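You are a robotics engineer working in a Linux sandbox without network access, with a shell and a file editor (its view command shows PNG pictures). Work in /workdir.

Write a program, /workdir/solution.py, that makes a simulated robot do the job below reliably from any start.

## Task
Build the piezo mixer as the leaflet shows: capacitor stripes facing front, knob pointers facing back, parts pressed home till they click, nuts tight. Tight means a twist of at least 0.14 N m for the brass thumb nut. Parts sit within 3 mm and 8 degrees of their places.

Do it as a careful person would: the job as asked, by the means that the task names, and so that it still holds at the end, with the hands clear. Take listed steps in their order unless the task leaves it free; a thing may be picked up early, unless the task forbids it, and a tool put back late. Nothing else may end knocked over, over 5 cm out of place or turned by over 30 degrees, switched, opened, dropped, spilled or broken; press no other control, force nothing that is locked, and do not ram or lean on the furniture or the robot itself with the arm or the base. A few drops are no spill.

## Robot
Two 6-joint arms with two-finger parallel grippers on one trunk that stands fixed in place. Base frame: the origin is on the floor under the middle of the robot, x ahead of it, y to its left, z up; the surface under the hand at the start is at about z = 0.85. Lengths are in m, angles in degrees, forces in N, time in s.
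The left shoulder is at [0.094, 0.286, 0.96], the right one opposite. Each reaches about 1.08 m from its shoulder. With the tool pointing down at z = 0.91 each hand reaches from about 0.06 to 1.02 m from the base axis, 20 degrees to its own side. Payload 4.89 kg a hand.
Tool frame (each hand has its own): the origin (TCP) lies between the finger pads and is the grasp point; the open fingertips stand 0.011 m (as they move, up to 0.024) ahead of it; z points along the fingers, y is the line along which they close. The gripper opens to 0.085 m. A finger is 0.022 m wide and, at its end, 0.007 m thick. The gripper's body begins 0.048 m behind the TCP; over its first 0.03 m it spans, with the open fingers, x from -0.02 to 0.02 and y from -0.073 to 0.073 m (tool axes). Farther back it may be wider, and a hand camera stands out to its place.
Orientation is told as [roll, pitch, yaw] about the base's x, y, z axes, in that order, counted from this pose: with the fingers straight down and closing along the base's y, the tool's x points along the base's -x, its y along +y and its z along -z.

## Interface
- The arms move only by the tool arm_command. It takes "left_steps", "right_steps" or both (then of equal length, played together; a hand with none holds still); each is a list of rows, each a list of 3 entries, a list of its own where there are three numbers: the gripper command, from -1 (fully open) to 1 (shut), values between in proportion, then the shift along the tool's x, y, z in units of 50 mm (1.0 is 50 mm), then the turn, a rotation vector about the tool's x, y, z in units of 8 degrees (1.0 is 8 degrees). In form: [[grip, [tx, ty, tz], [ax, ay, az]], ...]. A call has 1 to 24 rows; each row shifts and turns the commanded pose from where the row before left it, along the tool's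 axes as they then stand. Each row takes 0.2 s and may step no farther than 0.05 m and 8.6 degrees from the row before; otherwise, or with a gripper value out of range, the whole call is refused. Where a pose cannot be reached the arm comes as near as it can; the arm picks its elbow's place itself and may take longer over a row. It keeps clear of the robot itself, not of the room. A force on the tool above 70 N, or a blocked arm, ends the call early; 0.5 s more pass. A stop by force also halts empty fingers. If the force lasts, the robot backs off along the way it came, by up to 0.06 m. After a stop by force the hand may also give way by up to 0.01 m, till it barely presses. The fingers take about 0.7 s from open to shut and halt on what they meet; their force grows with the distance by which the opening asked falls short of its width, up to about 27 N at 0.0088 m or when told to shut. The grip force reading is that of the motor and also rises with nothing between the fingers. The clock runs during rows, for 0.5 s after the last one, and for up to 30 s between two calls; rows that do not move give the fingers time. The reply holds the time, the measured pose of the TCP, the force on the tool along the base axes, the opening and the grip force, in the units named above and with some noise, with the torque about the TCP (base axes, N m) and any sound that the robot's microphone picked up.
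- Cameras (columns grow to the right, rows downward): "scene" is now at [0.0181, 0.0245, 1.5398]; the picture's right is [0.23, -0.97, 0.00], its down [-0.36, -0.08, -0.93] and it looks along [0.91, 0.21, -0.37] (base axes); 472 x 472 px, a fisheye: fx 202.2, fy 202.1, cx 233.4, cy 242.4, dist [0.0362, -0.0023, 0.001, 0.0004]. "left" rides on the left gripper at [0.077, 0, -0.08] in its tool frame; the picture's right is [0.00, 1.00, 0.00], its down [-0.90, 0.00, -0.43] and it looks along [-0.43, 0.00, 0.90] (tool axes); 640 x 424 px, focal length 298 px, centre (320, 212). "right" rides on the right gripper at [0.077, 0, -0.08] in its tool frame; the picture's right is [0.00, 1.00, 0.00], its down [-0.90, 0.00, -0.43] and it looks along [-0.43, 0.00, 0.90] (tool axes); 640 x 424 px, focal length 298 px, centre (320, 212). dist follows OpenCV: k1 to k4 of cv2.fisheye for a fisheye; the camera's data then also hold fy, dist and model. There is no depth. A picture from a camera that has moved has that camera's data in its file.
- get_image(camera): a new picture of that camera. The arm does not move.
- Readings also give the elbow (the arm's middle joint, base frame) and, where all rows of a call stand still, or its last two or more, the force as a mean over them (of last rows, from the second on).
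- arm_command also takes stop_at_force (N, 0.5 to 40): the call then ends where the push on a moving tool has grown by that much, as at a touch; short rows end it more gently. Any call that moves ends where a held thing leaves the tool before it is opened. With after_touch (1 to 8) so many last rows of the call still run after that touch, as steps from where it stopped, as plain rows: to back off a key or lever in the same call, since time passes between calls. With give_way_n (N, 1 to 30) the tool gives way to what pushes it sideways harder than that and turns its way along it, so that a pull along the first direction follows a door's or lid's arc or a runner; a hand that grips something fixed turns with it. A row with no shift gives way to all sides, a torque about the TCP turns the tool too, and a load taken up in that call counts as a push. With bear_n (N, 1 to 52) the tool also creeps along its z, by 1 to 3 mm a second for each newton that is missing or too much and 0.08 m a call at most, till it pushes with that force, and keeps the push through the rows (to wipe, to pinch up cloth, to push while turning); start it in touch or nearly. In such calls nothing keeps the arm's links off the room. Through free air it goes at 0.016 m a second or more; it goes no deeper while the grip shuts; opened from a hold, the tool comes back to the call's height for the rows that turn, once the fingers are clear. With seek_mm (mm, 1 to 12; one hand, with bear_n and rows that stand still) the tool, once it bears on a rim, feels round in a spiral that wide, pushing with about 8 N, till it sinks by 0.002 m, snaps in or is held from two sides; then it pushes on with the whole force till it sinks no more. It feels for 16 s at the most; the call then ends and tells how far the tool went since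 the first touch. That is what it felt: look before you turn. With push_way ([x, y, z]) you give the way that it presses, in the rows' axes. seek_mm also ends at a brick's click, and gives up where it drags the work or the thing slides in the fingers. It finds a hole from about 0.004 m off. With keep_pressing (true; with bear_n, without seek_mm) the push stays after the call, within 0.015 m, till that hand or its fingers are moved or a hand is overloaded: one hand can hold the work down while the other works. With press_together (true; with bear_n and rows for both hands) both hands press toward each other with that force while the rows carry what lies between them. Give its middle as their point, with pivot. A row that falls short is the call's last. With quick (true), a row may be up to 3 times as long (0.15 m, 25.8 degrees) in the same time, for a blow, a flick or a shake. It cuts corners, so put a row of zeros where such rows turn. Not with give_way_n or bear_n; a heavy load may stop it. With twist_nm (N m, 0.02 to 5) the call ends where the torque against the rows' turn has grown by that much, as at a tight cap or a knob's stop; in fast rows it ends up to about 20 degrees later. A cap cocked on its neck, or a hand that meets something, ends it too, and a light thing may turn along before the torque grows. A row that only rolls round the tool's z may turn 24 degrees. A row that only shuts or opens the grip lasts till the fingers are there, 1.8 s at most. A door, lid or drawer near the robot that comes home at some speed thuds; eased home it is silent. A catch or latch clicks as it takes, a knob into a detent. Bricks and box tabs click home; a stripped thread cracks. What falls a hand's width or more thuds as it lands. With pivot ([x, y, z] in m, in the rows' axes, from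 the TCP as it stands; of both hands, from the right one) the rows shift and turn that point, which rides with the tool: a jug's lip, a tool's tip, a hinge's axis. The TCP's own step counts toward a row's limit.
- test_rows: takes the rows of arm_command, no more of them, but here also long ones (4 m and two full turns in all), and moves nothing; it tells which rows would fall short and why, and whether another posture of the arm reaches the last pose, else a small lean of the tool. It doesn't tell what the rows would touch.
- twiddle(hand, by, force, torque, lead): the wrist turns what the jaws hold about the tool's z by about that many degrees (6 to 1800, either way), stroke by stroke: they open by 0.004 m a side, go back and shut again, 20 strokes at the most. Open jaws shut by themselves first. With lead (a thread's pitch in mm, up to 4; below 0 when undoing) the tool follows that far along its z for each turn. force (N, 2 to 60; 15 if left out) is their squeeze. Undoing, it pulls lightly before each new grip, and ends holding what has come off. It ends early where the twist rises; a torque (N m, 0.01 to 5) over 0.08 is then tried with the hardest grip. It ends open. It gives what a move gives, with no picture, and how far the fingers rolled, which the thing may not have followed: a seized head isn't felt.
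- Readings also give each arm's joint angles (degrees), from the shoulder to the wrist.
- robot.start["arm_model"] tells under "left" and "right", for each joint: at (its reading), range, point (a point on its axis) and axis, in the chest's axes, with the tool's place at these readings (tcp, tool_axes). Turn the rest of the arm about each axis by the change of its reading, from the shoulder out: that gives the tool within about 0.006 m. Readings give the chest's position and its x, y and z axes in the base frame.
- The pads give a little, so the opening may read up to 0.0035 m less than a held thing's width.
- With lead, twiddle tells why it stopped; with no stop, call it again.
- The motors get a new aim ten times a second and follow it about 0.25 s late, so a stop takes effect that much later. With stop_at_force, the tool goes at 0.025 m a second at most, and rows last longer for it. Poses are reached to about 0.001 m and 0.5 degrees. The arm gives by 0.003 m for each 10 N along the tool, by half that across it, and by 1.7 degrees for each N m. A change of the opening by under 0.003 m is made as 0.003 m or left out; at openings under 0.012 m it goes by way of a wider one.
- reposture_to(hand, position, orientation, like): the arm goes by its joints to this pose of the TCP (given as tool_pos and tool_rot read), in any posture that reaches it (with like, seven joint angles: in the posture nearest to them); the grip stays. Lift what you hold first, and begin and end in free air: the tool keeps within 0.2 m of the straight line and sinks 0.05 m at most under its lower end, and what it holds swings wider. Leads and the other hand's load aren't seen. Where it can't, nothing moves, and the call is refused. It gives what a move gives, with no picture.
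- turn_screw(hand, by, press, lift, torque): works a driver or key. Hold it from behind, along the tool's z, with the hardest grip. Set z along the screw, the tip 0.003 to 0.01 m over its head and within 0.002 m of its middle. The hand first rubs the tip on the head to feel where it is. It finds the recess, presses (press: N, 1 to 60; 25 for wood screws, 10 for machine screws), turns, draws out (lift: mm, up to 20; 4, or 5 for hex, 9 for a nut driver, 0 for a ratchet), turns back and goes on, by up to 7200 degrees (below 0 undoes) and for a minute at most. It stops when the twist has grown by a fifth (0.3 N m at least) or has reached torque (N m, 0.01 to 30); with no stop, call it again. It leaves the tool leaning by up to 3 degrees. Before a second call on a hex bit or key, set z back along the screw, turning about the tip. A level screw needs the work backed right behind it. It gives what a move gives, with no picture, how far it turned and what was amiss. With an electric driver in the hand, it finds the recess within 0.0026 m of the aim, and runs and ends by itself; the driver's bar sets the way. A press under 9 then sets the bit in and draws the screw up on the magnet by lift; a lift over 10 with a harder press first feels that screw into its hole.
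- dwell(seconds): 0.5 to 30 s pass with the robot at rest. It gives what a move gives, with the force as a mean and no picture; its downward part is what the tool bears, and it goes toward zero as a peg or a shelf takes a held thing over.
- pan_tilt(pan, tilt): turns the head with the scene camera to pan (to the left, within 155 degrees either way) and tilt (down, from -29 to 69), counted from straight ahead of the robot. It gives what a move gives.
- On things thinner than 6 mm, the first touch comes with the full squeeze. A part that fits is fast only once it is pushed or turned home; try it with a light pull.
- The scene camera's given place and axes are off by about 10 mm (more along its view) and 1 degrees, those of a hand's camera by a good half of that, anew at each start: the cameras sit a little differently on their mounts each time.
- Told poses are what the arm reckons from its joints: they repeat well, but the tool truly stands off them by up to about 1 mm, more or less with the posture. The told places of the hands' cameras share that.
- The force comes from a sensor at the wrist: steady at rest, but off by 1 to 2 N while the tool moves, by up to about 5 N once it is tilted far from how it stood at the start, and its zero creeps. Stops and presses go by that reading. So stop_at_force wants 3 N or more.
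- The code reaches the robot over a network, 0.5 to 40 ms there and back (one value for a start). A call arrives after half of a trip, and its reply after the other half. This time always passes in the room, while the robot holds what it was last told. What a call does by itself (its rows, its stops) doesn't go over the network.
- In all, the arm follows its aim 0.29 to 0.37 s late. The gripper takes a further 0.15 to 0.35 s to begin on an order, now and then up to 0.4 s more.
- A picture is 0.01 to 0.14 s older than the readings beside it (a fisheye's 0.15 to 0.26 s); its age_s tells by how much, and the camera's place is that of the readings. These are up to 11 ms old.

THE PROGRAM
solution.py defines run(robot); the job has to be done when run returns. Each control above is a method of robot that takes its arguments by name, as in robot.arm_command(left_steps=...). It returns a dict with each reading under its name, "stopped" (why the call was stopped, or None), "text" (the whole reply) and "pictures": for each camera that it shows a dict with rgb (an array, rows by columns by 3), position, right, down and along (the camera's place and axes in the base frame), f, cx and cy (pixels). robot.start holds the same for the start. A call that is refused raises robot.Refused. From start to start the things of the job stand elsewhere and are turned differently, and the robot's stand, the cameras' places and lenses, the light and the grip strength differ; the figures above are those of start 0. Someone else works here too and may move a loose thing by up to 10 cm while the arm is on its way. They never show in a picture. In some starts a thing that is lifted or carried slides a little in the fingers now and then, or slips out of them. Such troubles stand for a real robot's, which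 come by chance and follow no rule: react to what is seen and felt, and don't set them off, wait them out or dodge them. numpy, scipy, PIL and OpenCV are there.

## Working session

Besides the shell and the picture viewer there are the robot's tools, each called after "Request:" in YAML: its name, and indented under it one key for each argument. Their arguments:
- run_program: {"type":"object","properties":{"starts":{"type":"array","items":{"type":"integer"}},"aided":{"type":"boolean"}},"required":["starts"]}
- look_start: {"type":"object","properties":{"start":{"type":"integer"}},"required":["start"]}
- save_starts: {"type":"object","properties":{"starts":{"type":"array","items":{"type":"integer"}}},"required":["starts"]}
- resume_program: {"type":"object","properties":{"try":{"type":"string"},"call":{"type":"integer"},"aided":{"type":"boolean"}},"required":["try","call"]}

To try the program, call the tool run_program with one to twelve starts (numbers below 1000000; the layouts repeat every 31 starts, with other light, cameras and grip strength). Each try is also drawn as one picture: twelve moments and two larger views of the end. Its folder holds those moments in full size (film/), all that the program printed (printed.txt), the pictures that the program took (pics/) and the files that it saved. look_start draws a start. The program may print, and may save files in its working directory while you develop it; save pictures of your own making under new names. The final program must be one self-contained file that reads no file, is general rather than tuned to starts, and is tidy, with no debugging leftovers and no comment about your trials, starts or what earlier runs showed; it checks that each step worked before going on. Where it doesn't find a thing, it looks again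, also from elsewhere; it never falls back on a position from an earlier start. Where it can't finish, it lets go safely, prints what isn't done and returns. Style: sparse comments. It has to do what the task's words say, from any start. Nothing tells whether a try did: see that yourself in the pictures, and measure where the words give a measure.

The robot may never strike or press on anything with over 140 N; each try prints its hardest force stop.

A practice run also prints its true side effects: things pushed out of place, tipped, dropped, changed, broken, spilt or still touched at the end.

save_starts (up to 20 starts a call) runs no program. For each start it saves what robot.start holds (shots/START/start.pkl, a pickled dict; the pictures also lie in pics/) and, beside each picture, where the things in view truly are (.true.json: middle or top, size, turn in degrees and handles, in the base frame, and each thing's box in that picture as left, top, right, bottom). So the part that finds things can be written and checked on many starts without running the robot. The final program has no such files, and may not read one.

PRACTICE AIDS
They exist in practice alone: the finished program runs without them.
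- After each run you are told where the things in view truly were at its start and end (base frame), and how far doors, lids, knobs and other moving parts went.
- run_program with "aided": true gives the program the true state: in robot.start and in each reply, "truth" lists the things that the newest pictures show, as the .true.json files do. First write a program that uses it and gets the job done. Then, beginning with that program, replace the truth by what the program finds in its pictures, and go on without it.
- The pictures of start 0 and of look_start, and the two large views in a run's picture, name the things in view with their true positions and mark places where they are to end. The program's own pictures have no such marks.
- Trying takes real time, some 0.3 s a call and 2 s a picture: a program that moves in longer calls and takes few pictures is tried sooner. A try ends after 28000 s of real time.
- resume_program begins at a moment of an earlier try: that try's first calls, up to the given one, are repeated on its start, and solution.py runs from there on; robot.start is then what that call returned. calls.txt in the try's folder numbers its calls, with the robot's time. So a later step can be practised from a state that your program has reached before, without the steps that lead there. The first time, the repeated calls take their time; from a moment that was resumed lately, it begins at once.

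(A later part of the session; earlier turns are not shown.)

```bash
cd /workdir && ls && wc -l src/* && cat src/20_shape* src/25_parts*
```

```text
ba.py
build.py
dev.py
ed.py
ev.py
evall.sh
exp
fake.py
fitcol.py
ld.py
mkb.py
mont.py
pics
pt.py
pv.py
runs
sh.sh
shots
show.sh
solution.py
src
start0
tmp
tr.py
truth.py
  124 src/10_kin.py
   74 src/15_colour.py
  153 src/20_shape.py
  119 src/25_parts.py
  199 src/30_fit.py
  166 src/40_find.py
  185 src/45_bench.py
   93 src/50_room.py
  118 src/55_grasp.py
   97 src/60_arm.py
   55 src/65_kinds.py
   87 src/70_route.py
  435 src/80_job.py
 1905 total


class Solid:
    """A convex prism in mm: an outline in x, y between two heights."""

    def __init__(self, outline, low, high, paint, at=None, seen=True):
        self.outline, self.low, self.high = np.array(outline, float) * MM, low * MM, high * MM
        self.paint, self.seen = paint, seen
        self.at = np.eye(4) if at is None else at
        self.flat = high - low < 0.3

    def moved(self, T):
        twin = copy.copy(self)
        twin.at = T @ self.at
        return twin

    def sides(self):
        a, b = self.outline, np.roll(self.outline, -1, 0)
        return a, b, unit(np.c_[b[:, 1] - a[:, 1], a[:, 0] - b[:, 0], 0 * a[:, 0]])

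    def corners(self):
        return apply(self.at, [(x, y, z) for x, y in self.outline for z in (self.low, self.high)])

    def planes(self):
        a, _, n = self.sides()
        every = 3 if len(a) > 12 else 1
        normals = np.r_[n[::every], [EZ, -EZ]]
        offsets = np.r_[dot(n[:, :2], a)[::every] * (0.97 if every > 1 else 1), self.high, -self.low]
        if every > 1:
            offsets[:-2] += 0.03 * normals[:-2, :2] @ a.mean(0)
        normals = normals @ self.at[:3, :3].T
        planes = np.c_[normals, offsets + normals @ self.at[:3, 3]]
        return planes[np.arange(14) % len(planes)]

    def edges(self, step):
        """Rows of point, direction, both faces' normals, and whether it shows only as an outline."""
        a, b, n = self.sides()
        rows = []

        def add(p, q, n1, n2, only_outline=False):
            count = max(1, round(np.linalg.norm(q - p) / step))
            for t in (np.arange(count) + 0.5) / count:
                rows.append(np.r_[p + t * (q - p), unit(q - p), n1, n2, only_outline])

        for i in range(len(a)):
            add(np.r_[a[i], self.high], np.r_[b[i], self.high], EZ, EZ if self.flat else n[i])
            if not self.flat:
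                add(np.r_[b[i], self.low], np.r_[a[i], self.low], -EZ, n[i])
                add(np.r_[a[i], self.low], np.r_[a[i], self.high], n[i - 1], n[i], n[i - 1] @ n[i] > 0.8)
        rows = np.array(rows)
        rows[:, :12] = (rows[:, :12].reshape(-1, 3) @ self.at[:3, :3].T).reshape(-1, 12)
        rows[:, :3] += self.at[:3, 3]
        return rows

    def skin(self, step):
        """Rows of point, normal and area that cover the surface."""
        a, b, n = self.sides()

        def spread(length):
            count = max(1, round(length / step))
            return (np.arange(count) + 0.5) / count

        rows = []
        if not self.flat:
            every = max(1, min(3, round(step / np.linalg.norm(b[0] - a[0])))) if len(a) > 12 else 1
            for i in range(0, len(a), every):
                along, up = spread(np.linalg.norm(b[i] - a[i])), spread(self.high - self.low)
                area = every * np.linalg.norm(b[i] - a[i]) * (self.high - self.low) / len(along) / len(up)
                rows += [np.r_[a[i] + s * (b[i] - a[i]), self.low + t * (self.high - self.low), n[i], area]
                         for s in along for t in up]
        corner, size = a.min(0), np.ptp(a, axis=0)
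        grid = np.array([corner + size * (s, t) for s in spread(size[0]) for t in spread(size[1])])
        area = size.prod() / len(grid)
        for p in grid[(grid @ n[:, :2].T <= dot(n[:, :2], a)).all(1)]:
            rows.append(np.r_[p, self.high, EZ, area])
            if not self.flat:
                rows.append(np.r_[p, self.low, -EZ, area])
        rows = np.array(rows)
        rows[:, :3], rows[:, 3:6] = apply(self.at, rows[:, :3]), rows[:, 3:6] @ self.at[:3, :3].T
        return rows


def hull(points):
    return cv2.convexHull(np.float32(points))[:, 0]


def box(x, y, width, depth, low, high, paint, **more):
    corners = np.array([(-1, -1), (1, -1), (1, 1), (-1, 1)]) * (width / 2, depth / 2)
    return Solid(corners + (x, y), low, high, paint, **more)


def drum(x, y, across, low, high, paint, corners=None, **more):
    count = corners or (36 if across > 8 else 12)
    turn = (np.arange(count) + 0.5) * 2 * np.pi / count
    outline = np.c_[np.cos(turn), np.sin(turn)] * across / 2 + (x, y)
    return Solid(outline, low, high, paint, **more)


def spot(x, y, across, height, paint):
    return drum(x, y, across, height, height + 0.05, paint)


def patch(x, y, width, depth, height, paint, **more):
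    return box(x, y, width, depth, height, height + 0.05, paint, **more)


class Shape:
    """A rigid thing made of solids, with samples of its edges and of its surface."""

    def __init__(self, solids, edge_step=1.5, skin_step=3.0):
        self.solids = solids
        self.all_corners, self.all_planes = [s.corners() for s in solids], np.float32([s.planes() for s in solids])
        self.corners = [c for s, c in zip(solids, self.all_corners) if not s.flat]
        self.planes = self.all_planes[[not s.flat for s in solids]]
        edges = np.concatenate([s.edges(edge_step * MM) for s in [s for s in solids if s.seen] or solids])
        self.edges = edges[self.depth(edges[:, :3]) > -0.2 * MM]
        skins = [s.skin(skin_step * MM) for s in solids]
        skin_of = np.repeat(np.arange(len(solids)), [len(s) for s in skins])
        self.skin = np.concatenate(skins)
        above = self.skin[:, :3] + 0.02 * MM * self.skin[:, 3:6]
        outside = self.depth(above, self.all_planes) > 0
        self.skin, self.paints = self.skin[outside], np.array([PAINT[s.paint] for s in solids])[skin_of[outside]]
        self.points = self.skin[:, :3]
        self.outer = np.concatenate(self.corners)
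        self.middle = (self.outer.min(0) + self.outer.max(0)) / 2
        self.radius = np.linalg.norm(self.outer - self.middle, axis=1).max()

    def drop_covered_skin(self):
        """Keeps only the surface that is open to the sky."""
        free = ~self.hides(self.points + MM * self.skin[:, 3:6], 10 * EZ)
        self.skin, self.paints = self.skin[free], self.paints[free]

    def depth(self, points, planes=None):
        """Signed distance (never too large) from points to the shape."""
        planes = self.planes if planes is None else planes
        points = np.asarray(points, np.float32)
        nearest = np.full(points.shape[:-1], 1.0, np.float32)
        for p in planes:
            nearest = np.minimum(nearest, (points @ p[:, :3].T - p[:, 3]).max(-1))
        return nearest

    def hides(self, points, eye):
        """Whether the shape lies between each point and the eye."""
        rays = (eye - points).astype(np.float32)
        start = points.astype(np.float32) + unit(rays) * 0.4 * MM
        hidden = np.zeros(len(points), bool)
        aside = np.linalg.norm(np.cross(unit(rays), self.middle - points), axis=1)
        for p in self.planes if (aside < self.radius).any() else ():
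            speed = rays @ p[:, :3].T + 1e-12
            t = (p[:, 3] - 0.05 * MM - start @ p[:, :3].T) / speed
            enter = np.where(speed < 0, t, 0).max(1)
            hidden |= enter < np.where(speed > 0, t, 1).min(1)
        return hidden


# Shapes in mm. The chassis' x runs to the mixer's right, its y to the back; z starts at the table.
COLOURS = ("red", "yellow", "green", "blue")
CHANNEL_X = dict(zip(COLOURS, (-80, -44, -8, 28)))
BOARD, SOCKET_TOP, SLOT_TOP, POST_TOP, STUD_TOP, SHAFT_TOP = 16, 23.6, 25, 58.5, 69.5, 71.5
CAP_SOCKETS = ((8, 52), (50, 52))
MODULE_SOCKET = (82, 12)
BATTERY_BAY = (-62, 52)
POSTS = ((-117, -62), (117, -62), (117, 62), (-117, 62))
SHAFTS = {**{c: (x, -46) for c, x in CHANNEL_X.items()}, "black": (74, -36)}
ACROSS = pose(R=np.array([EY, EZ, EX]).T)
LENS = pose((0.077, 0, -0.08), np.array([[0, -0.9031, -0.4295], [1, 0, 0], [0, -0.4295, 0.9031]]))


def chassis_solids():
    solids = [box(0, 0, 260, 150, 0, 14, "black"), box(0, 0, 252, 142, 14, BOARD, "board"),
              box(0, -73.5, 260, 3, 14, 34.5, "black")]
    for colour, x in CHANNEL_X.items():
        solids += [box(x, 0, 10, 40, BOARD, SLOT_TOP, "black"), patch(x, -27.5, 14, 7, BOARD, colour),
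                   patch(x, 0, 1.8, 30, SLOT_TOP, "black")]
    for x, y in CAP_SOCKETS:
        solids += [box(x, y, 24, 24, BOARD, SOCKET_TOP, "white")]
        solids += [spot(x, y + dy, 2.3, SOCKET_TOP, "black") for dy in (-5, 5)]
    x, y = MODULE_SOCKET
    solids += [box(x, y, 30, 30, BOARD, SOCKET_TOP, "white")]
    solids += [spot(x + dx, y + dy, 2.3, SOCKET_TOP, "black") for dx in (-9, 9) for dy in (-9, 9)]
    x, y = BATTERY_BAY
    for end in (-1, 1):
        solids += [box(x + 25.8 * end, y, 2, 31, BOARD, 22.7, "black")]
        solids += [box(x + 20 * end, y + dy, 12, 2, BOARD, 22.7, "black") for dy in (-14.6, 14.6)]
    solids += [box(x + 27.6, y, 1.4, 22, BOARD, 32, "steel")]
    for x, y in POSTS:
        solids += [drum(x, y, 11, BOARD, POST_TOP, "brass", 6), drum(x, y, 4.5, POST_TOP, STUD_TOP, "steel")]
    for x, y in SHAFTS.values():
        solids += [box(x, y, 13, 13, BOARD, 48, "teal"), drum(x, y, 8, 48, 60.5, "steel"),
                   drum(x, y, 5.8, 60.5, SHAFT_TOP, "steel"), box(x, -64, 16, 16, BOARD, 32, "black")]
    return solids


def panel_solids():
    solids = [box(0, 0, 260.5, 150.3, 0.4, 2, "grey"), box(0, 6.5, 52, 29.4, 2, 21.7, "black"),
              patch(0, 6.5, 47, 25, 21.7, "cream")]
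    solids += [spot(x, y, 6, 2, "black") for x, y in POSTS]
    solids += [spot(x, y, 10.6, 2, "black") for x, y in SHAFTS.values()]
    return solids + [patch(x, -66, 20, 6, 2, colour) for colour, x in CHANNEL_X.items()]


def battery_solids():
    return [box(-7, 0, 32, 26, 0, 17, "teal"), box(16, 0, 14, 26, 0, 17, "white"),
            box(24.5, 0, 3, 18, 5.5, 11.5, "steel", seen=False)]


def capacitor_solids():
    """The stripe faces -y; z starts at the can's foot."""
    arc = [(11 * math.sin(a), -11 * math.cos(a)) for a in np.radians(np.linspace(-32, 32, 5))]
    return [drum(0, 0, 21.2, 0, 24.8, "purple"), Solid([*arc, (4.5, -7.2), (-4.5, -7.2)], 0.3, 24.9, "white"),
            spot(0, 0, 17, 24.9, "lid"),
            drum(0, -5, 1.8, -7, 0, "pin", seen=False), drum(0, 5, 1.8, -7, 0, "pin", seen=False)]


def module_solids():
    pins = [drum(x, y, 1.8, -7, 0, "brass", seen=False) for x in (-9, 9) for y in (-9, 9)]
    return [box(0, 0, 27.8, 27.8, 0, 16.3, "orange"), *pins]


def card_solids(colour):
    """The faces lie along x; z starts at the collar's foot."""
    return [box(0, 0, 11.6, 34, 5.9, 27.2, colour), box(0, 0, 10, 40, 0, 3, "black"),
            box(0, 0, 1.6, 38.3, 3, 27.5, "board"), box(0, 0, 1.4, 29.3, -7.8, 0, "contacts")]


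def nut_solids():
    return [drum(0, 0, 20, 0, 10, "brass"), spot(0, 0, 5.3, 10, "black")]


def knob_solids(colour):
    """The pointer faces +y."""
    across = 26 if colour == "black" else 19
    return [drum(0, 0, across, 0, 16, colour), patch(0, across / 4, 2.6, across / 2, 16, "white"),
            box(0, across / 2, 2.6, 0.8, 2, 16, "white", seen=False), drum(0, 0, 6, -0.4, 0, "black", seen=False)]


def rack_solids():
    slits = [patch(x, 41.5, 2, 30, 14, "black") for x in (-49.5, -16.5, 16.5, 49.5)]
    return [box(0, 0, 136, 124, 0, 3, "pink"), box(0, -35.5, 136, 53, 3, 14, "pink"), box(0, 41, 136, 42, 3, 14, "pink"), *slits]


def finger_reach(opening):
    """How far the fingertips stand ahead of the TCP."""
    return (np.sqrt(57.5**2 - (opening / MM / 2 - 5.5) ** 2) - 33) * MM


def fingertip_solids(opening):
    half, tip = opening / MM / 2, finger_reach(opening) / MM
    corner = [(6 + 5 * math.cos(a), tip - 5 + 5 * math.sin(a)) for a in np.radians((0, 30, 60, 90))]
    outline = [(-11, tip - 37.5), (11, tip - 37.5), *corner, *[(-x, z) for x, z in corner[::-1]]]
    upright = pose(R=rot(EX, 90))
    layers = ((half, half + 1.4), (half + 1.4, half + 6.6))
    return [Solid(outline, *sorted((s * a, s * b)), "pad", at=upright) for s in (-1, 1) for a, b in layers]


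def finger_solids(opening, shut=None):
    """Both fingers with their links, as they sweep from opening to shut; the first four are the fingertips."""
    shut = opening if shut is None else shut
    inner, half, tip, back = shut / MM / 2, opening / MM / 2, finger_reach(shut) / MM, finger_reach(opening) / MM
    layers = ((11, [(inner, back - 38), (half + 8, back - 38), (half + 7, tip), (inner, tip)]),
              (10, [(half + 6, back - 47), (half + 31, back - 47), (half + 10, back - 13), (half + 6, back - 10)]),
              (14, [(inner, back - 51), (half + 32, back - 57), (half + 31, back - 47), (half + 22, back - 33),
                    (inner, back - 37)]),
              (20, [(6, -90), (62, -90), (max(62, half + 31), -72), (half + 31, back - 54), (inner, back - 50),
                    (6, -70)]))
    return [Solid(hull(np.array(outline) * (s, 1)), -width, width, "pad", at=ACROSS)
            for width, outline in layers for s in (-1, 1)]


def body_solids():
    return [box(0, 0, 60, 76, -142, -68, "pad"), drum(0, 0, 78, -150, -90, "pad"), box(-38, 0, 26, 32, -117, -78, "pad"),
            box(0, 0, 30, 30, -28, 2, "pad", at=LENS), box(55, 0, 60, 16, -125, -95, "pad")]
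```

```bash
cd /workdir && cat src/80_job*
```

```text
CRUISE = TABLE + 0.095
PITCH = 1.25 * MM
WRIST_SWEEP = 166


class Job:
    def __init__(self, robot):
        self.robot, self.steps = robot, leaflet_steps()
        self.arms = self.left, self.right = Arm(robot, "left"), Arm(robot, "right")
        self.mixer = Thing("chassis", Form(chassis_solids(), "board", 9))
        parts = [Thing(kind.name, kind.form) for kind, _ in self.steps]
        self.bench = Bench([self.mixer, Thing("rack", Form(rack_solids(), "pink", 7)), *parts])
        self.kinds = {kind.form: kind for kind, _ in self.steps}
        self.target = None

    def survey(self):
        for arm in self.arms:
            arm.calibrate()
        views = [self.left.view(self.robot.start["pictures"]["left"])]
        wall = mat_edges(views)[3]
        for arm, y in ((self.right, wall - 0.63), (self.left, wall - 0.27)):
            for x, lean in ((0.36, 0), (0.72, 15), (0.58, 0)):
                arm.move(pose((x, y, TABLE + 0.28), rot(EY, -lean) @ DOWN), 0.045)
                views.append(arm.look())
            if arm is self.right:
                arm.move(self.parking(arm), 0.045)
        self.bench.measure(views)
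        self.bench.find(views)

    def parking(self, arm):
        return pose((0.35, -0.38, TABLE + 0.23) if arm is self.right else (0.4, min(0.38, self.bench.wall - 0.22), TABLE + 0.5), DOWN)

    def use(self, arm):
        """Takes the other arm out of the way."""
        other = self.right if arm is self.left else self.left
        if gap_between(other.tool, self.parking(other))[0] > 0.02:
            self.travel(other, self.parking(other))

    def aloft(self, arm, tool):
        """The pose straight above a tool pose at which hand and load clear everything, as far as the arm reaches."""
        points = np.concatenate([*hand_points(20, 20), *([arm.load_points()] if arm.load else [])])
        lifts = np.linspace(0, max(0, CRUISE - apply(tool, points)[:, 2].min()), 12)
        tools = shifted(np.tile(tool, (12, 1, 1)), lifts[:, None] * EZ)
        return tools[max(1, np.cumprod(joints_for(arm.side, tools)[1]).sum()) - 1]

    def rise(self, arm, **options):
        top = self.aloft(arm, arm.tool)
        if gap_between(top, arm.tool)[0] > 5 * MM and not arm.move(top, **options):
            raise Trouble("the hand was held back")

    def travel(self, arm, goal):
        self.rise(arm)
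        relief = self.bench.relief(*(a.load for a in self.arms))
        way = relief.transit(arm.side, arm.joints, joints_for(arm.side, goal)[0][0], arm.opening, arm.load_points())
        if way is None:
            raise Trouble("there is no free way for the arm")
        arrived = arm.follow(way)
        distance, angle = gap_between(arm.tool, goal)
        if not arrived or distance > 0.01 or angle > 3:
            raise Trouble("the arm didn't get to its goal")

    def view_of(self, point, distance, way=-EZ, unlike=None):
        """A picture of a point from a distance, looking nearly along way, from another side than the view unlike."""
        turns = np.array([rot(EZ, yaw) @ rot(EY, lean) @ DOWN for yaw in range(0, 360, 20) for lean in (20, 5, -10, -25)])
        tools = np.array([pose(point - turn @ apply(LENS, (0, -0.2 * distance, distance)), turn) for turn in turns])
        relief, sight = self.bench.relief(*(arm.load for arm in self.arms)), unit(point - (tools @ LENS)[:, :3, 3])
        new = sight @ unit(point - unlike.camera[:3, 3]) < 0.75 if unlike else True
        options = []
        for arm in self.arms:
            q, cost = posture(arm.side, tools, 0)
            cost = cost + np.abs(q - arm.joints).max(1) / 60 + (arm is self.right) - 10 * sight @ way
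            usable = new & relief.arm_clear(arm.side, q) & (relief.headroom(tools, 0.085, arm.load_points()) > 0.025)
            options += [(c, arm, tool) for c, tool in zip(np.where(usable, cost, np.inf), tools)]
        cost, arm, tool = min(options, key=lambda option: option[0])
        if not np.isfinite(cost):
            return None
        self.use(arm)
        self.rise(arm)
        if not arm.load:
            arm.set_opening(0.085)
        self.travel(arm, tool)
        return arm.look()

    def search(self, thing):
        """Looks for a thing where it was last seen, then all over the mat."""
        bench = self.bench
        points = [] if thing.last_seen is None else [np.r_[thing.last_seen[:2], TABLE]] * 2
        points += [np.array([x, y, TABLE]) for x in np.linspace(bench.front + 0.12, bench.foot - 0.08, 3)
                   for y in np.linspace(bench.wall - 0.13, bench.right + 0.13, 3)]
        view = None
        for point in points:
            if thing.pose is None and (view := self.view_of(point, 0.3, unlike=view) or self.view_of(point, 0.3)):
                bench.review(view)
                bench.find([view])
        if thing.pose is None:
            raise Trouble(f"the {thing.name} can't be found")

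    def inspect(self, thing):
        """Looks closely at a thing and its neighbours from two sides, at the ends of one that lies."""
        point, views = thing.middle, []
        for end in (1, -1):
            way = unit(end * thing.pose[:3, 2] * (1, 1, 0) - EZ)
            views += filter(None, [self.view_of(point, 0.17, way, views[0] if views else None)])
        near = {t: t.pose for t in self.bench.things
                if t.pose is not None and not t.form.large and np.linalg.norm(t.middle - point) < 0.06}
        if views:
            for other in near:
                other.lose()
            self.bench.find(views)
        for other, old in near.items():
            if other.pose is None and other is not thing:
                other.pose = old
            other.inspected = other.pose is not None

    def planner(self, thing, kind, seat):
        return Planner(self.arms, self.bench, kind, thing, [self.mixer.pose @ seat @ turn for turn in kind.turns])

    def plan(self, kind, seat):
        """A part of a kind, its next carries, and whether they end in the seat."""
        bench = self.bench
        things = [t for t in bench.things if t.form is kind.form and t.pose is not None]
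        planners = {thing: self.planner(thing, kind, seat) for thing in things}
        thing, route = min(((t, planners[t].finish(t.pose)) for t in things), key=lambda option: price(option[1]))
        for limit in (3.5, price(route) - 1) if price(route) > 4.5 else ():
            for other in things:
                if carry := planners[other].stop_over(limit):
                    return other, [carry], False
        if route:
            return thing, route, True
        neighbours = [t for t in bench.things if t.pose is not None and not t.form.large and t not in things
                      and any(np.linalg.norm(t.middle - thing.middle) < 0.06 for thing in things)]
        for other in things + neighbours:
            if carry := self.planner(other, self.kinds[other.form], seat).fetch():
                return other, [carry], False
        self.target = things[0] if things else None
        raise Trouble(f"there is no way to take the {kind.name}")

    def pick(self, thing, carry):
        """Takes a thing from the table; false if it doesn't lie as planned."""
        arm, planned, opening = carry.arm, thing.pose, carry.width + 2 * FINGER_GAP
        self.use(arm)
        self.rise(arm)
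        arm.set_opening(opening)
        self.travel(arm, self.aloft(arm, planned @ carry.grasp))
        for back, mm, degrees in ((0.035, 3, 8), (0.01, 1.5, 3)):
            view = arm.look()
            self.bench.review(view, thing)
            if not self.bench.track(thing, [view], mm, degrees):
                self.bench.find([view])
                return False
            tool = thing.pose @ carry.grasp
            distance, angle = gap_between(tool, planned @ carry.grasp)
            if distance > 0.01 or angle > 12 or not self.bench.relief(thing).room_for(tool[None], opening, carry.width)[0]:
                return False
            way_in = unit(EZ - tool[2, 1] * tool[:3, 1])
            if not arm.move(shifted(tool, back * way_in), stop_at_force=8):
                raise Trouble("the hand met something on its way down")
        if not arm.move(tool, 3 * MM, stop_at_force=6) and gap_between(arm.tool, tool)[0] > 2.5 * MM:
            raise Trouble(f"the fingers didn't get round the {thing.name}")
        arm.grasp(thing, carry)
        thing.home = thing.pose
        if not carry.loose:
            self.track_load(arm)
        self.rise(arm)
        return True

    def track_load(self, arm):
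        view = arm.look()
        self.bench.track_held(arm.load, view)
        arm.held = inv(arm.tool) @ arm.load.pose
        return view

    def put_down(self, arm, end, loose):
        """Lowers the load till it touches the table, lets go and sees how it lies."""
        thing = arm.load
        self.travel(arm, self.aloft(arm, end @ inv(arm.held)))
        if not loose:
            self.track_load(arm)
        tool = end @ inv(arm.held)
        if arm.move(shifted(tool, 0.012 * EZ), stop_at_force=6):
            arm.move(shifted(tool, -0.012 * EZ), 2 * MM, stop_at_force=4)
        arm.release(FINGER_GAP)
        arm.follow([], rest=5)
        self.rise(arm)
        thing.lose()
        self.bench.find([arm.look()])
        self.search(thing)

    def hand_over(self, kind, seat, give, take):
        """Passes the load to the other hand; gives that hand's carry."""
        giver, taker, thing = give.arm, take.arm, give.arm.load
        self.travel(giver, give.end @ inv(giver.held))
        self.track_load(giver)
        taker.set_opening(take.width + 0.014)
        self.travel(taker, thing.pose @ take.grasp @ pose(-0.06 * EZ))
        planner, views = self.planner(thing, kind, seat), []
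        for back in (0.06, 0.025):
            views.append(taker.look())
            for view in views:
                view.hands[1:] = [(finger_shape(round(giver.opening / MM)), thing.pose @ inv(giver.held))]
            self.bench.show(views, thing)
            play = np.array([3, 3, 3, 0.5, 0.5, 0.5, 4 * thing.form.spin]) / len(views)
            T, found = refit(views, thing.form, thing.pose, play, any_spin=True)
            dbg("  offered", DIFF(thing.pose, T), f"f{found:.2f} l{likeness(views, thing.form, T)[0]:.2f}", ERR(thing, T))
            grasp = inv(T) @ shifted(giver.tool, T[:3, 3] - apply(giver.tool, giver.held[:3, 3]))
            take = planner.take_over(taker, T, grasp, give.width)
            if not take or found + 0.2 * likeness(views, thing.form, T)[0] < 0.45:
                raise Trouble(f"the {thing.name} can't be taken over as it is held")
            thing.pose, giver.held = T, inv(grasp)
            for distance in (back, back - 0.025):
                if not taker.move(T @ take.grasp @ pose(-distance * EZ), stop_at_force=6):
                    raise Trouble(f"the second hand didn't get round the {thing.name}")
        taker.grasp(thing, take)
        giver.release(7 * MM)
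        giver.move(giver.tool @ pose(-0.06 * EZ), stop_at_force=8)
        thing.pose = taker.tool @ taker.held
        self.track_load(taker)
        self.use(taker)
        return take

    def line_up(self, arm, kind, seat):
        """Brings the load to just above its seat, steering by the pictures; false if the mixer isn't there."""
        thing = arm.load
        aside = pose(-0.035 * EX * thing.form.large)
        self.travel(arm, self.aloft(arm, self.mixer.pose @ seat @ inv(arm.held) @ aside))
        for height, play in ((7 * MM, 3), (2 * MM, 1)):
            view = self.track_load(arm)
            if not self.bench.track(self.mixer, [view], play, play / 2):
                self.bench.find([view])
                return False
            seen, _ = refit([view], self.mixer.form, self.mixer.pose, np.array([0.7, 0.7, 1, 0.3, 0.3, 0.3, 0]))
            tool = pose((seen @ seat)[:3, 3], (self.mixer.pose @ seat)[:3, :3]) @ inv(arm.held)
            above = shifted(tool, (kind.rim + height) * EZ)
            if not joints_for(arm.side, [tool, above])[1].all():
                raise Trouble(f"the seat of the {thing.name} is out of reach")
            if gap_between(above, shifted(arm.tool, (above[2, 3] - arm.tool[2, 3]) * EZ))[0] > 3 * MM:
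                arm.move(shifted(above, (arm.tool[2, 3] - above[2, 3]) * EZ), stop_at_force=6)
            if not arm.move(above, stop_at_force=6):
                raise Trouble(f"the {thing.name} met something above its seat")
        arm.settle(above)
        return True

    def offset(self, thing, seat):
        """How far a part is beside and above its seat, and by how many degrees it leans."""
        T = inv(self.mixer.pose @ seat) @ thing.pose
        return np.linalg.norm(T[:2, 3]), T[2, 3], math.degrees(math.acos(min(1, T[2, 2])))

    def insert(self, arm, kind, seat):
        for attempt, twist in enumerate((0, 0, 5, -5)):
            self.search(self.mixer)
            if self.line_up(arm, kind, seat @ pose(R=rot(EZ, twist * (kind.name == "capacitor")))):
                if self.push(arm, kind, seat, feel=attempt > 0):
                    return
                self.rise(arm, stop_at_force=15)
        raise Trouble(f"the {kind.name} didn't find its seat")

    def push(self, arm, kind, seat, feel):
        """Presses a lined-up part home, feeling for the hole if it stops on the rim; true once it is in and let go."""
        thing, arm.clicked = arm.load, False
        force = min(kind.force, 0.82 * arm.squeeze)
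        arm.move(shifted(arm.tool, -(kind.rim + 4 * MM) * EZ), 2 * MM, stop_at_force=5)
        dbg("  touched", DIFF(self.mixer.pose @ seat, thing.pose))
        if self.offset(thing, seat)[1] > kind.rim - 2 * MM or feel and kind.name != "panel":
            arm.press(force, seek_mm=4)
        else:
            arm.press(force, rest=10)
        dbg("  pressed", arm.clicked, DIFF(self.mixer.pose @ seat, thing.pose), ERR(thing))
        if kind.name == "nut":
            return self.screw(arm, seat)
        if arm.clicked or kind.name == "panel" and self.offset(thing, seat)[1] < 2.5 * MM:
            arm.release()
            return True
        if kind.name == "panel" or not self.bench.track(self.mixer, [self.track_load(arm)], 3, 1.5):
            return False
        beside, above, lean = self.offset(thing, seat)
        if beside > 3 * MM or lean > 8 or above > kind.rim - 1.2 * MM:
            return False
        arm.release()
        self.tap(arm, thing, seat)
        return True

    def tap(self, arm, thing, seat):
        """Pushes a part home with the shut fingertips."""
        turn, top = arm.tool[:3, :3], apply(self.mixer.pose @ seat, thing.form.shape.outer[:, 2].max() * EZ)
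        corner = np.array([-6 * MM * np.clip(20 * turn[2, 0], -1, 1), 0, finger_reach(0) - 5 * MM])
        tool = pose(top + 5 * MM * EZ - turn @ corner, turn)
        arm.move(shifted(arm.tool, (tool[2, 3] - arm.tool[2, 3] + 0.016) * EZ), stop_at_force=8)
        arm.jaws(0)
        arm.move(shifted(tool, 0.012 * EZ), stop_at_force=6)
        arm.move(shifted(tool, -0.012 * EZ), 1.5 * MM, stop_at_force=36)
        dbg("  tapped", arm.clicked, (arm.tool[2, 3] - tool[2, 3]) / MM)
        if not arm.clicked and abs(arm.tool[2, 3] - tool[2, 3]) > 1.5 * MM:
            raise Trouble(f"the {thing.name} didn't click home")

    def screw(self, arm, seat):
        """Starts a nut on its stud, runs it down in long strokes and tightens it; false if the thread didn't catch."""
        sense, axis = -SIDE[arm.side], arm.load.pose[:3, 3] * (1, 1, 0)
        turn = WRIST_SWEEP - sense * arm.joints[5]
        angles = np.linspace(0, turn, math.ceil(turn / 8) + 1)[1:]
        arm.press(4, rest=2)
        arm.follow([pose(axis, rot(EZ, -angle)) @ pose(-axis) @ arm.tool for angle in angles], bear_n=4, twist_nm=0.1)
        if arm.move(shifted(arm.tool, 5 * MM * EZ), MM, stop_at_force=4):
            return False
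        thing = arm.load
        arm.release()
        grip = axis + ((self.mixer.pose @ seat)[2, 3] + 4.7 * MM + finger_reach(arm.width)) * EZ
        for _ in range(12):
            arm.move(pose(grip, rot(EZ, rotvec(arm.tool[:3, :3] @ DOWN)[2]) @ DOWN))
            arm.roll(-WRIST_SWEEP - sense * arm.joints[5])
            arm.jaws(0)
            if abs(arm.opening - arm.width) > 3 * MM:
                raise Trouble("the fingers didn't close on the nut as expected")
            free = arm.roll(2 * WRIST_SWEEP, twist_nm=0.1)
            dbg("  stroke", free, arm.joints[5], ERR(thing, self.mixer.pose @ seat))
            if not free:
                arm.read(self.robot.twiddle(hand=arm.side, by=90, torque=0.2))
                arm.set_opening(arm.opening)
                if "torque" in arm.stopped:
                    return True
            arm.release()
        raise Trouble("the nut didn't come tight")

    def confirm(self, arm, thing, seat):
        """Checks that a part has stayed in its seat, and from then on counts it as part of the mixer."""
        thing.pose, thing.level = self.mixer.pose @ seat, True
        arm.move(shifted(arm.tool, 0.03 * EZ), stop_at_force=8)
        arm.set_opening(0.085)
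        self.rise(arm)
        view = arm.look()
        self.bench.show([view], thing)
        T, found = refit([view], thing.form, thing.pose, thing.form.play(2, 2, True))
        like, area = likeness([view], thing.form, T)
        dbg("  seated", thing.name, DIFF(thing.pose, T), f"f{found:.2f} l{like:.2f}", int(area), ERR(thing, T))
        if found + 0.2 * like < 0.25 and area > 300:
            raise Trouble(f"the {thing.name} isn't in its seat")
        self.bench.things.remove(thing)
        solids = self.mixer.form.shape.solids + [solid.moved(seat) for solid in thing.form.shape.solids]
        self.mixer.form = Form(solids, "grey" if any(s.paint == "grey" for s in solids) else "board", 9)
        self.bench.track(self.mixer, [view], 3, 1.5)

    def advance(self, kind, seat):
        """Takes a part one leg of its way; true once it sits in its seat."""
        bench, parts = self.bench, [t for t in self.bench.things if t.form is kind.form]
        self.search(self.mixer)
        if all(t.pose is None for t in parts):
            self.search(parts[0])
        for thing in parts:
            if thing.pose is not None and not thing.form.large and not thing.inspected and any(
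                    t.pose is not None and t.askew and np.linalg.norm(t.middle - thing.middle) < 0.05 for t in bench.things):
                self.inspect(thing)
        if all(t.pose is None for t in parts):
            return False
        thing, route, final = self.plan(kind, seat)
        self.target, arm = thing, route[-1].arm
        dbg("plan", thing.name, final, [(c.arm.side, round(c.cost, 1), np.r_[c.grasp[:3, 3] / MM, c.grasp[:3, 2] * 10]) for c in route])
        if not self.pick(thing, route[0]):
            return False
        if not final:
            self.put_down(arm, route[0].end, route[0].loose)
            return False
        carry = self.hand_over(kind, seat, *route) if len(route) == 2 else route[0]
        seat = min((seat @ turn for turn in kind.turns), key=lambda s: self.seat_cost(arm, kind, s, carry.end))
        self.insert(arm, kind, seat)
        self.confirm(arm, thing, seat)
        return True

    def seat_cost(self, arm, kind, seat, planned):
        if kind.name != "nut":
            return gap_between(self.mixer.pose @ seat, planned)[1]
        q, fine = joints_for(arm.side, self.mixer.pose @ seat @ inv(arm.held))
        return -SIDE[arm.side] * q[0, 5] if fine[0] and abs(q[0, 5]) < WRIST_SWEEP else np.inf

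    def recover(self):
        """Lets go safely of whatever a hand holds, and takes both hands up."""
        for arm in self.arms:
            if arm.load and arm.opening < arm.width / 4:
                arm.load.lose()
                arm.load = None
        for arm in sorted(self.arms, key=lambda arm: arm.load is not None):
            thing = arm.load
            if not thing:
                if arm.grip > 0.99 and arm.opening > 5 * MM:
                    arm.jaws(arm.opening + 2 * RELEASE_GAP)
                arm.move(arm.tool @ pose(-0.02 * EZ), stop_at_force=10)
                self.rise(arm, stop_at_force=15)
                continue
            self.use(arm)
            self.rise(arm, stop_at_force=12)
            spot = self.bench.free_spots(self.bench.relief(thing))[0]
            end = thing.form.rested(shifted(thing.pose, spot - thing.middle)[None])[0]
            self.put_down(arm, thing.home if thing.form.large else end, True)
        if self.target in self.bench.things and self.target.pose is not None and not self.target.form.large:
            self.inspect(self.target)

    def let_go(self):
        """Sets down whatever a hand still holds, right where it is."""
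        for arm in self.arms:
            if arm.load:
                arm.load = None
                arm.move(shifted(arm.tool, (TABLE - arm.tool[2, 3]) * EZ), 5 * MM, stop_at_force=4)
                arm.release(FINGER_GAP)
                arm.move(shifted(arm.tool, 0.08 * EZ), stop_at_force=15)

    def fit(self, kind, seat):
        troubles = []
        for _ in range(20):
            try:
                if troubles and troubles[-1]:
                    self.recover()
                if self.advance(kind, seat):
                    return
                troubles.append(None)
            except (Trouble, self.robot.Refused) as trouble:
                dbg("TROUBLE", trouble)
                troubles.append(trouble)
                if sum(map(bool, troubles)) > 6:
                    raise Trouble(trouble) from trouble
        raise Trouble(f"the {kind.name} didn't get into its seat")


def run(robot):
    job, done = Job(robot), 0
    try:
        job.survey()
        for kind, seat in job.steps:
            dbg("=====", kind.name, CHECKPOINT(job, done))
            job.fit(kind, seat)
            done += 1
        for arm in job.arms:
            job.use(arm)
    except (Trouble, robot.Refused) as trouble:
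        print(f"Stopped: {trouble}. Not done:", ", ".join(kind.name for kind, _ in job.steps[done:]))
        job.let_go()
```

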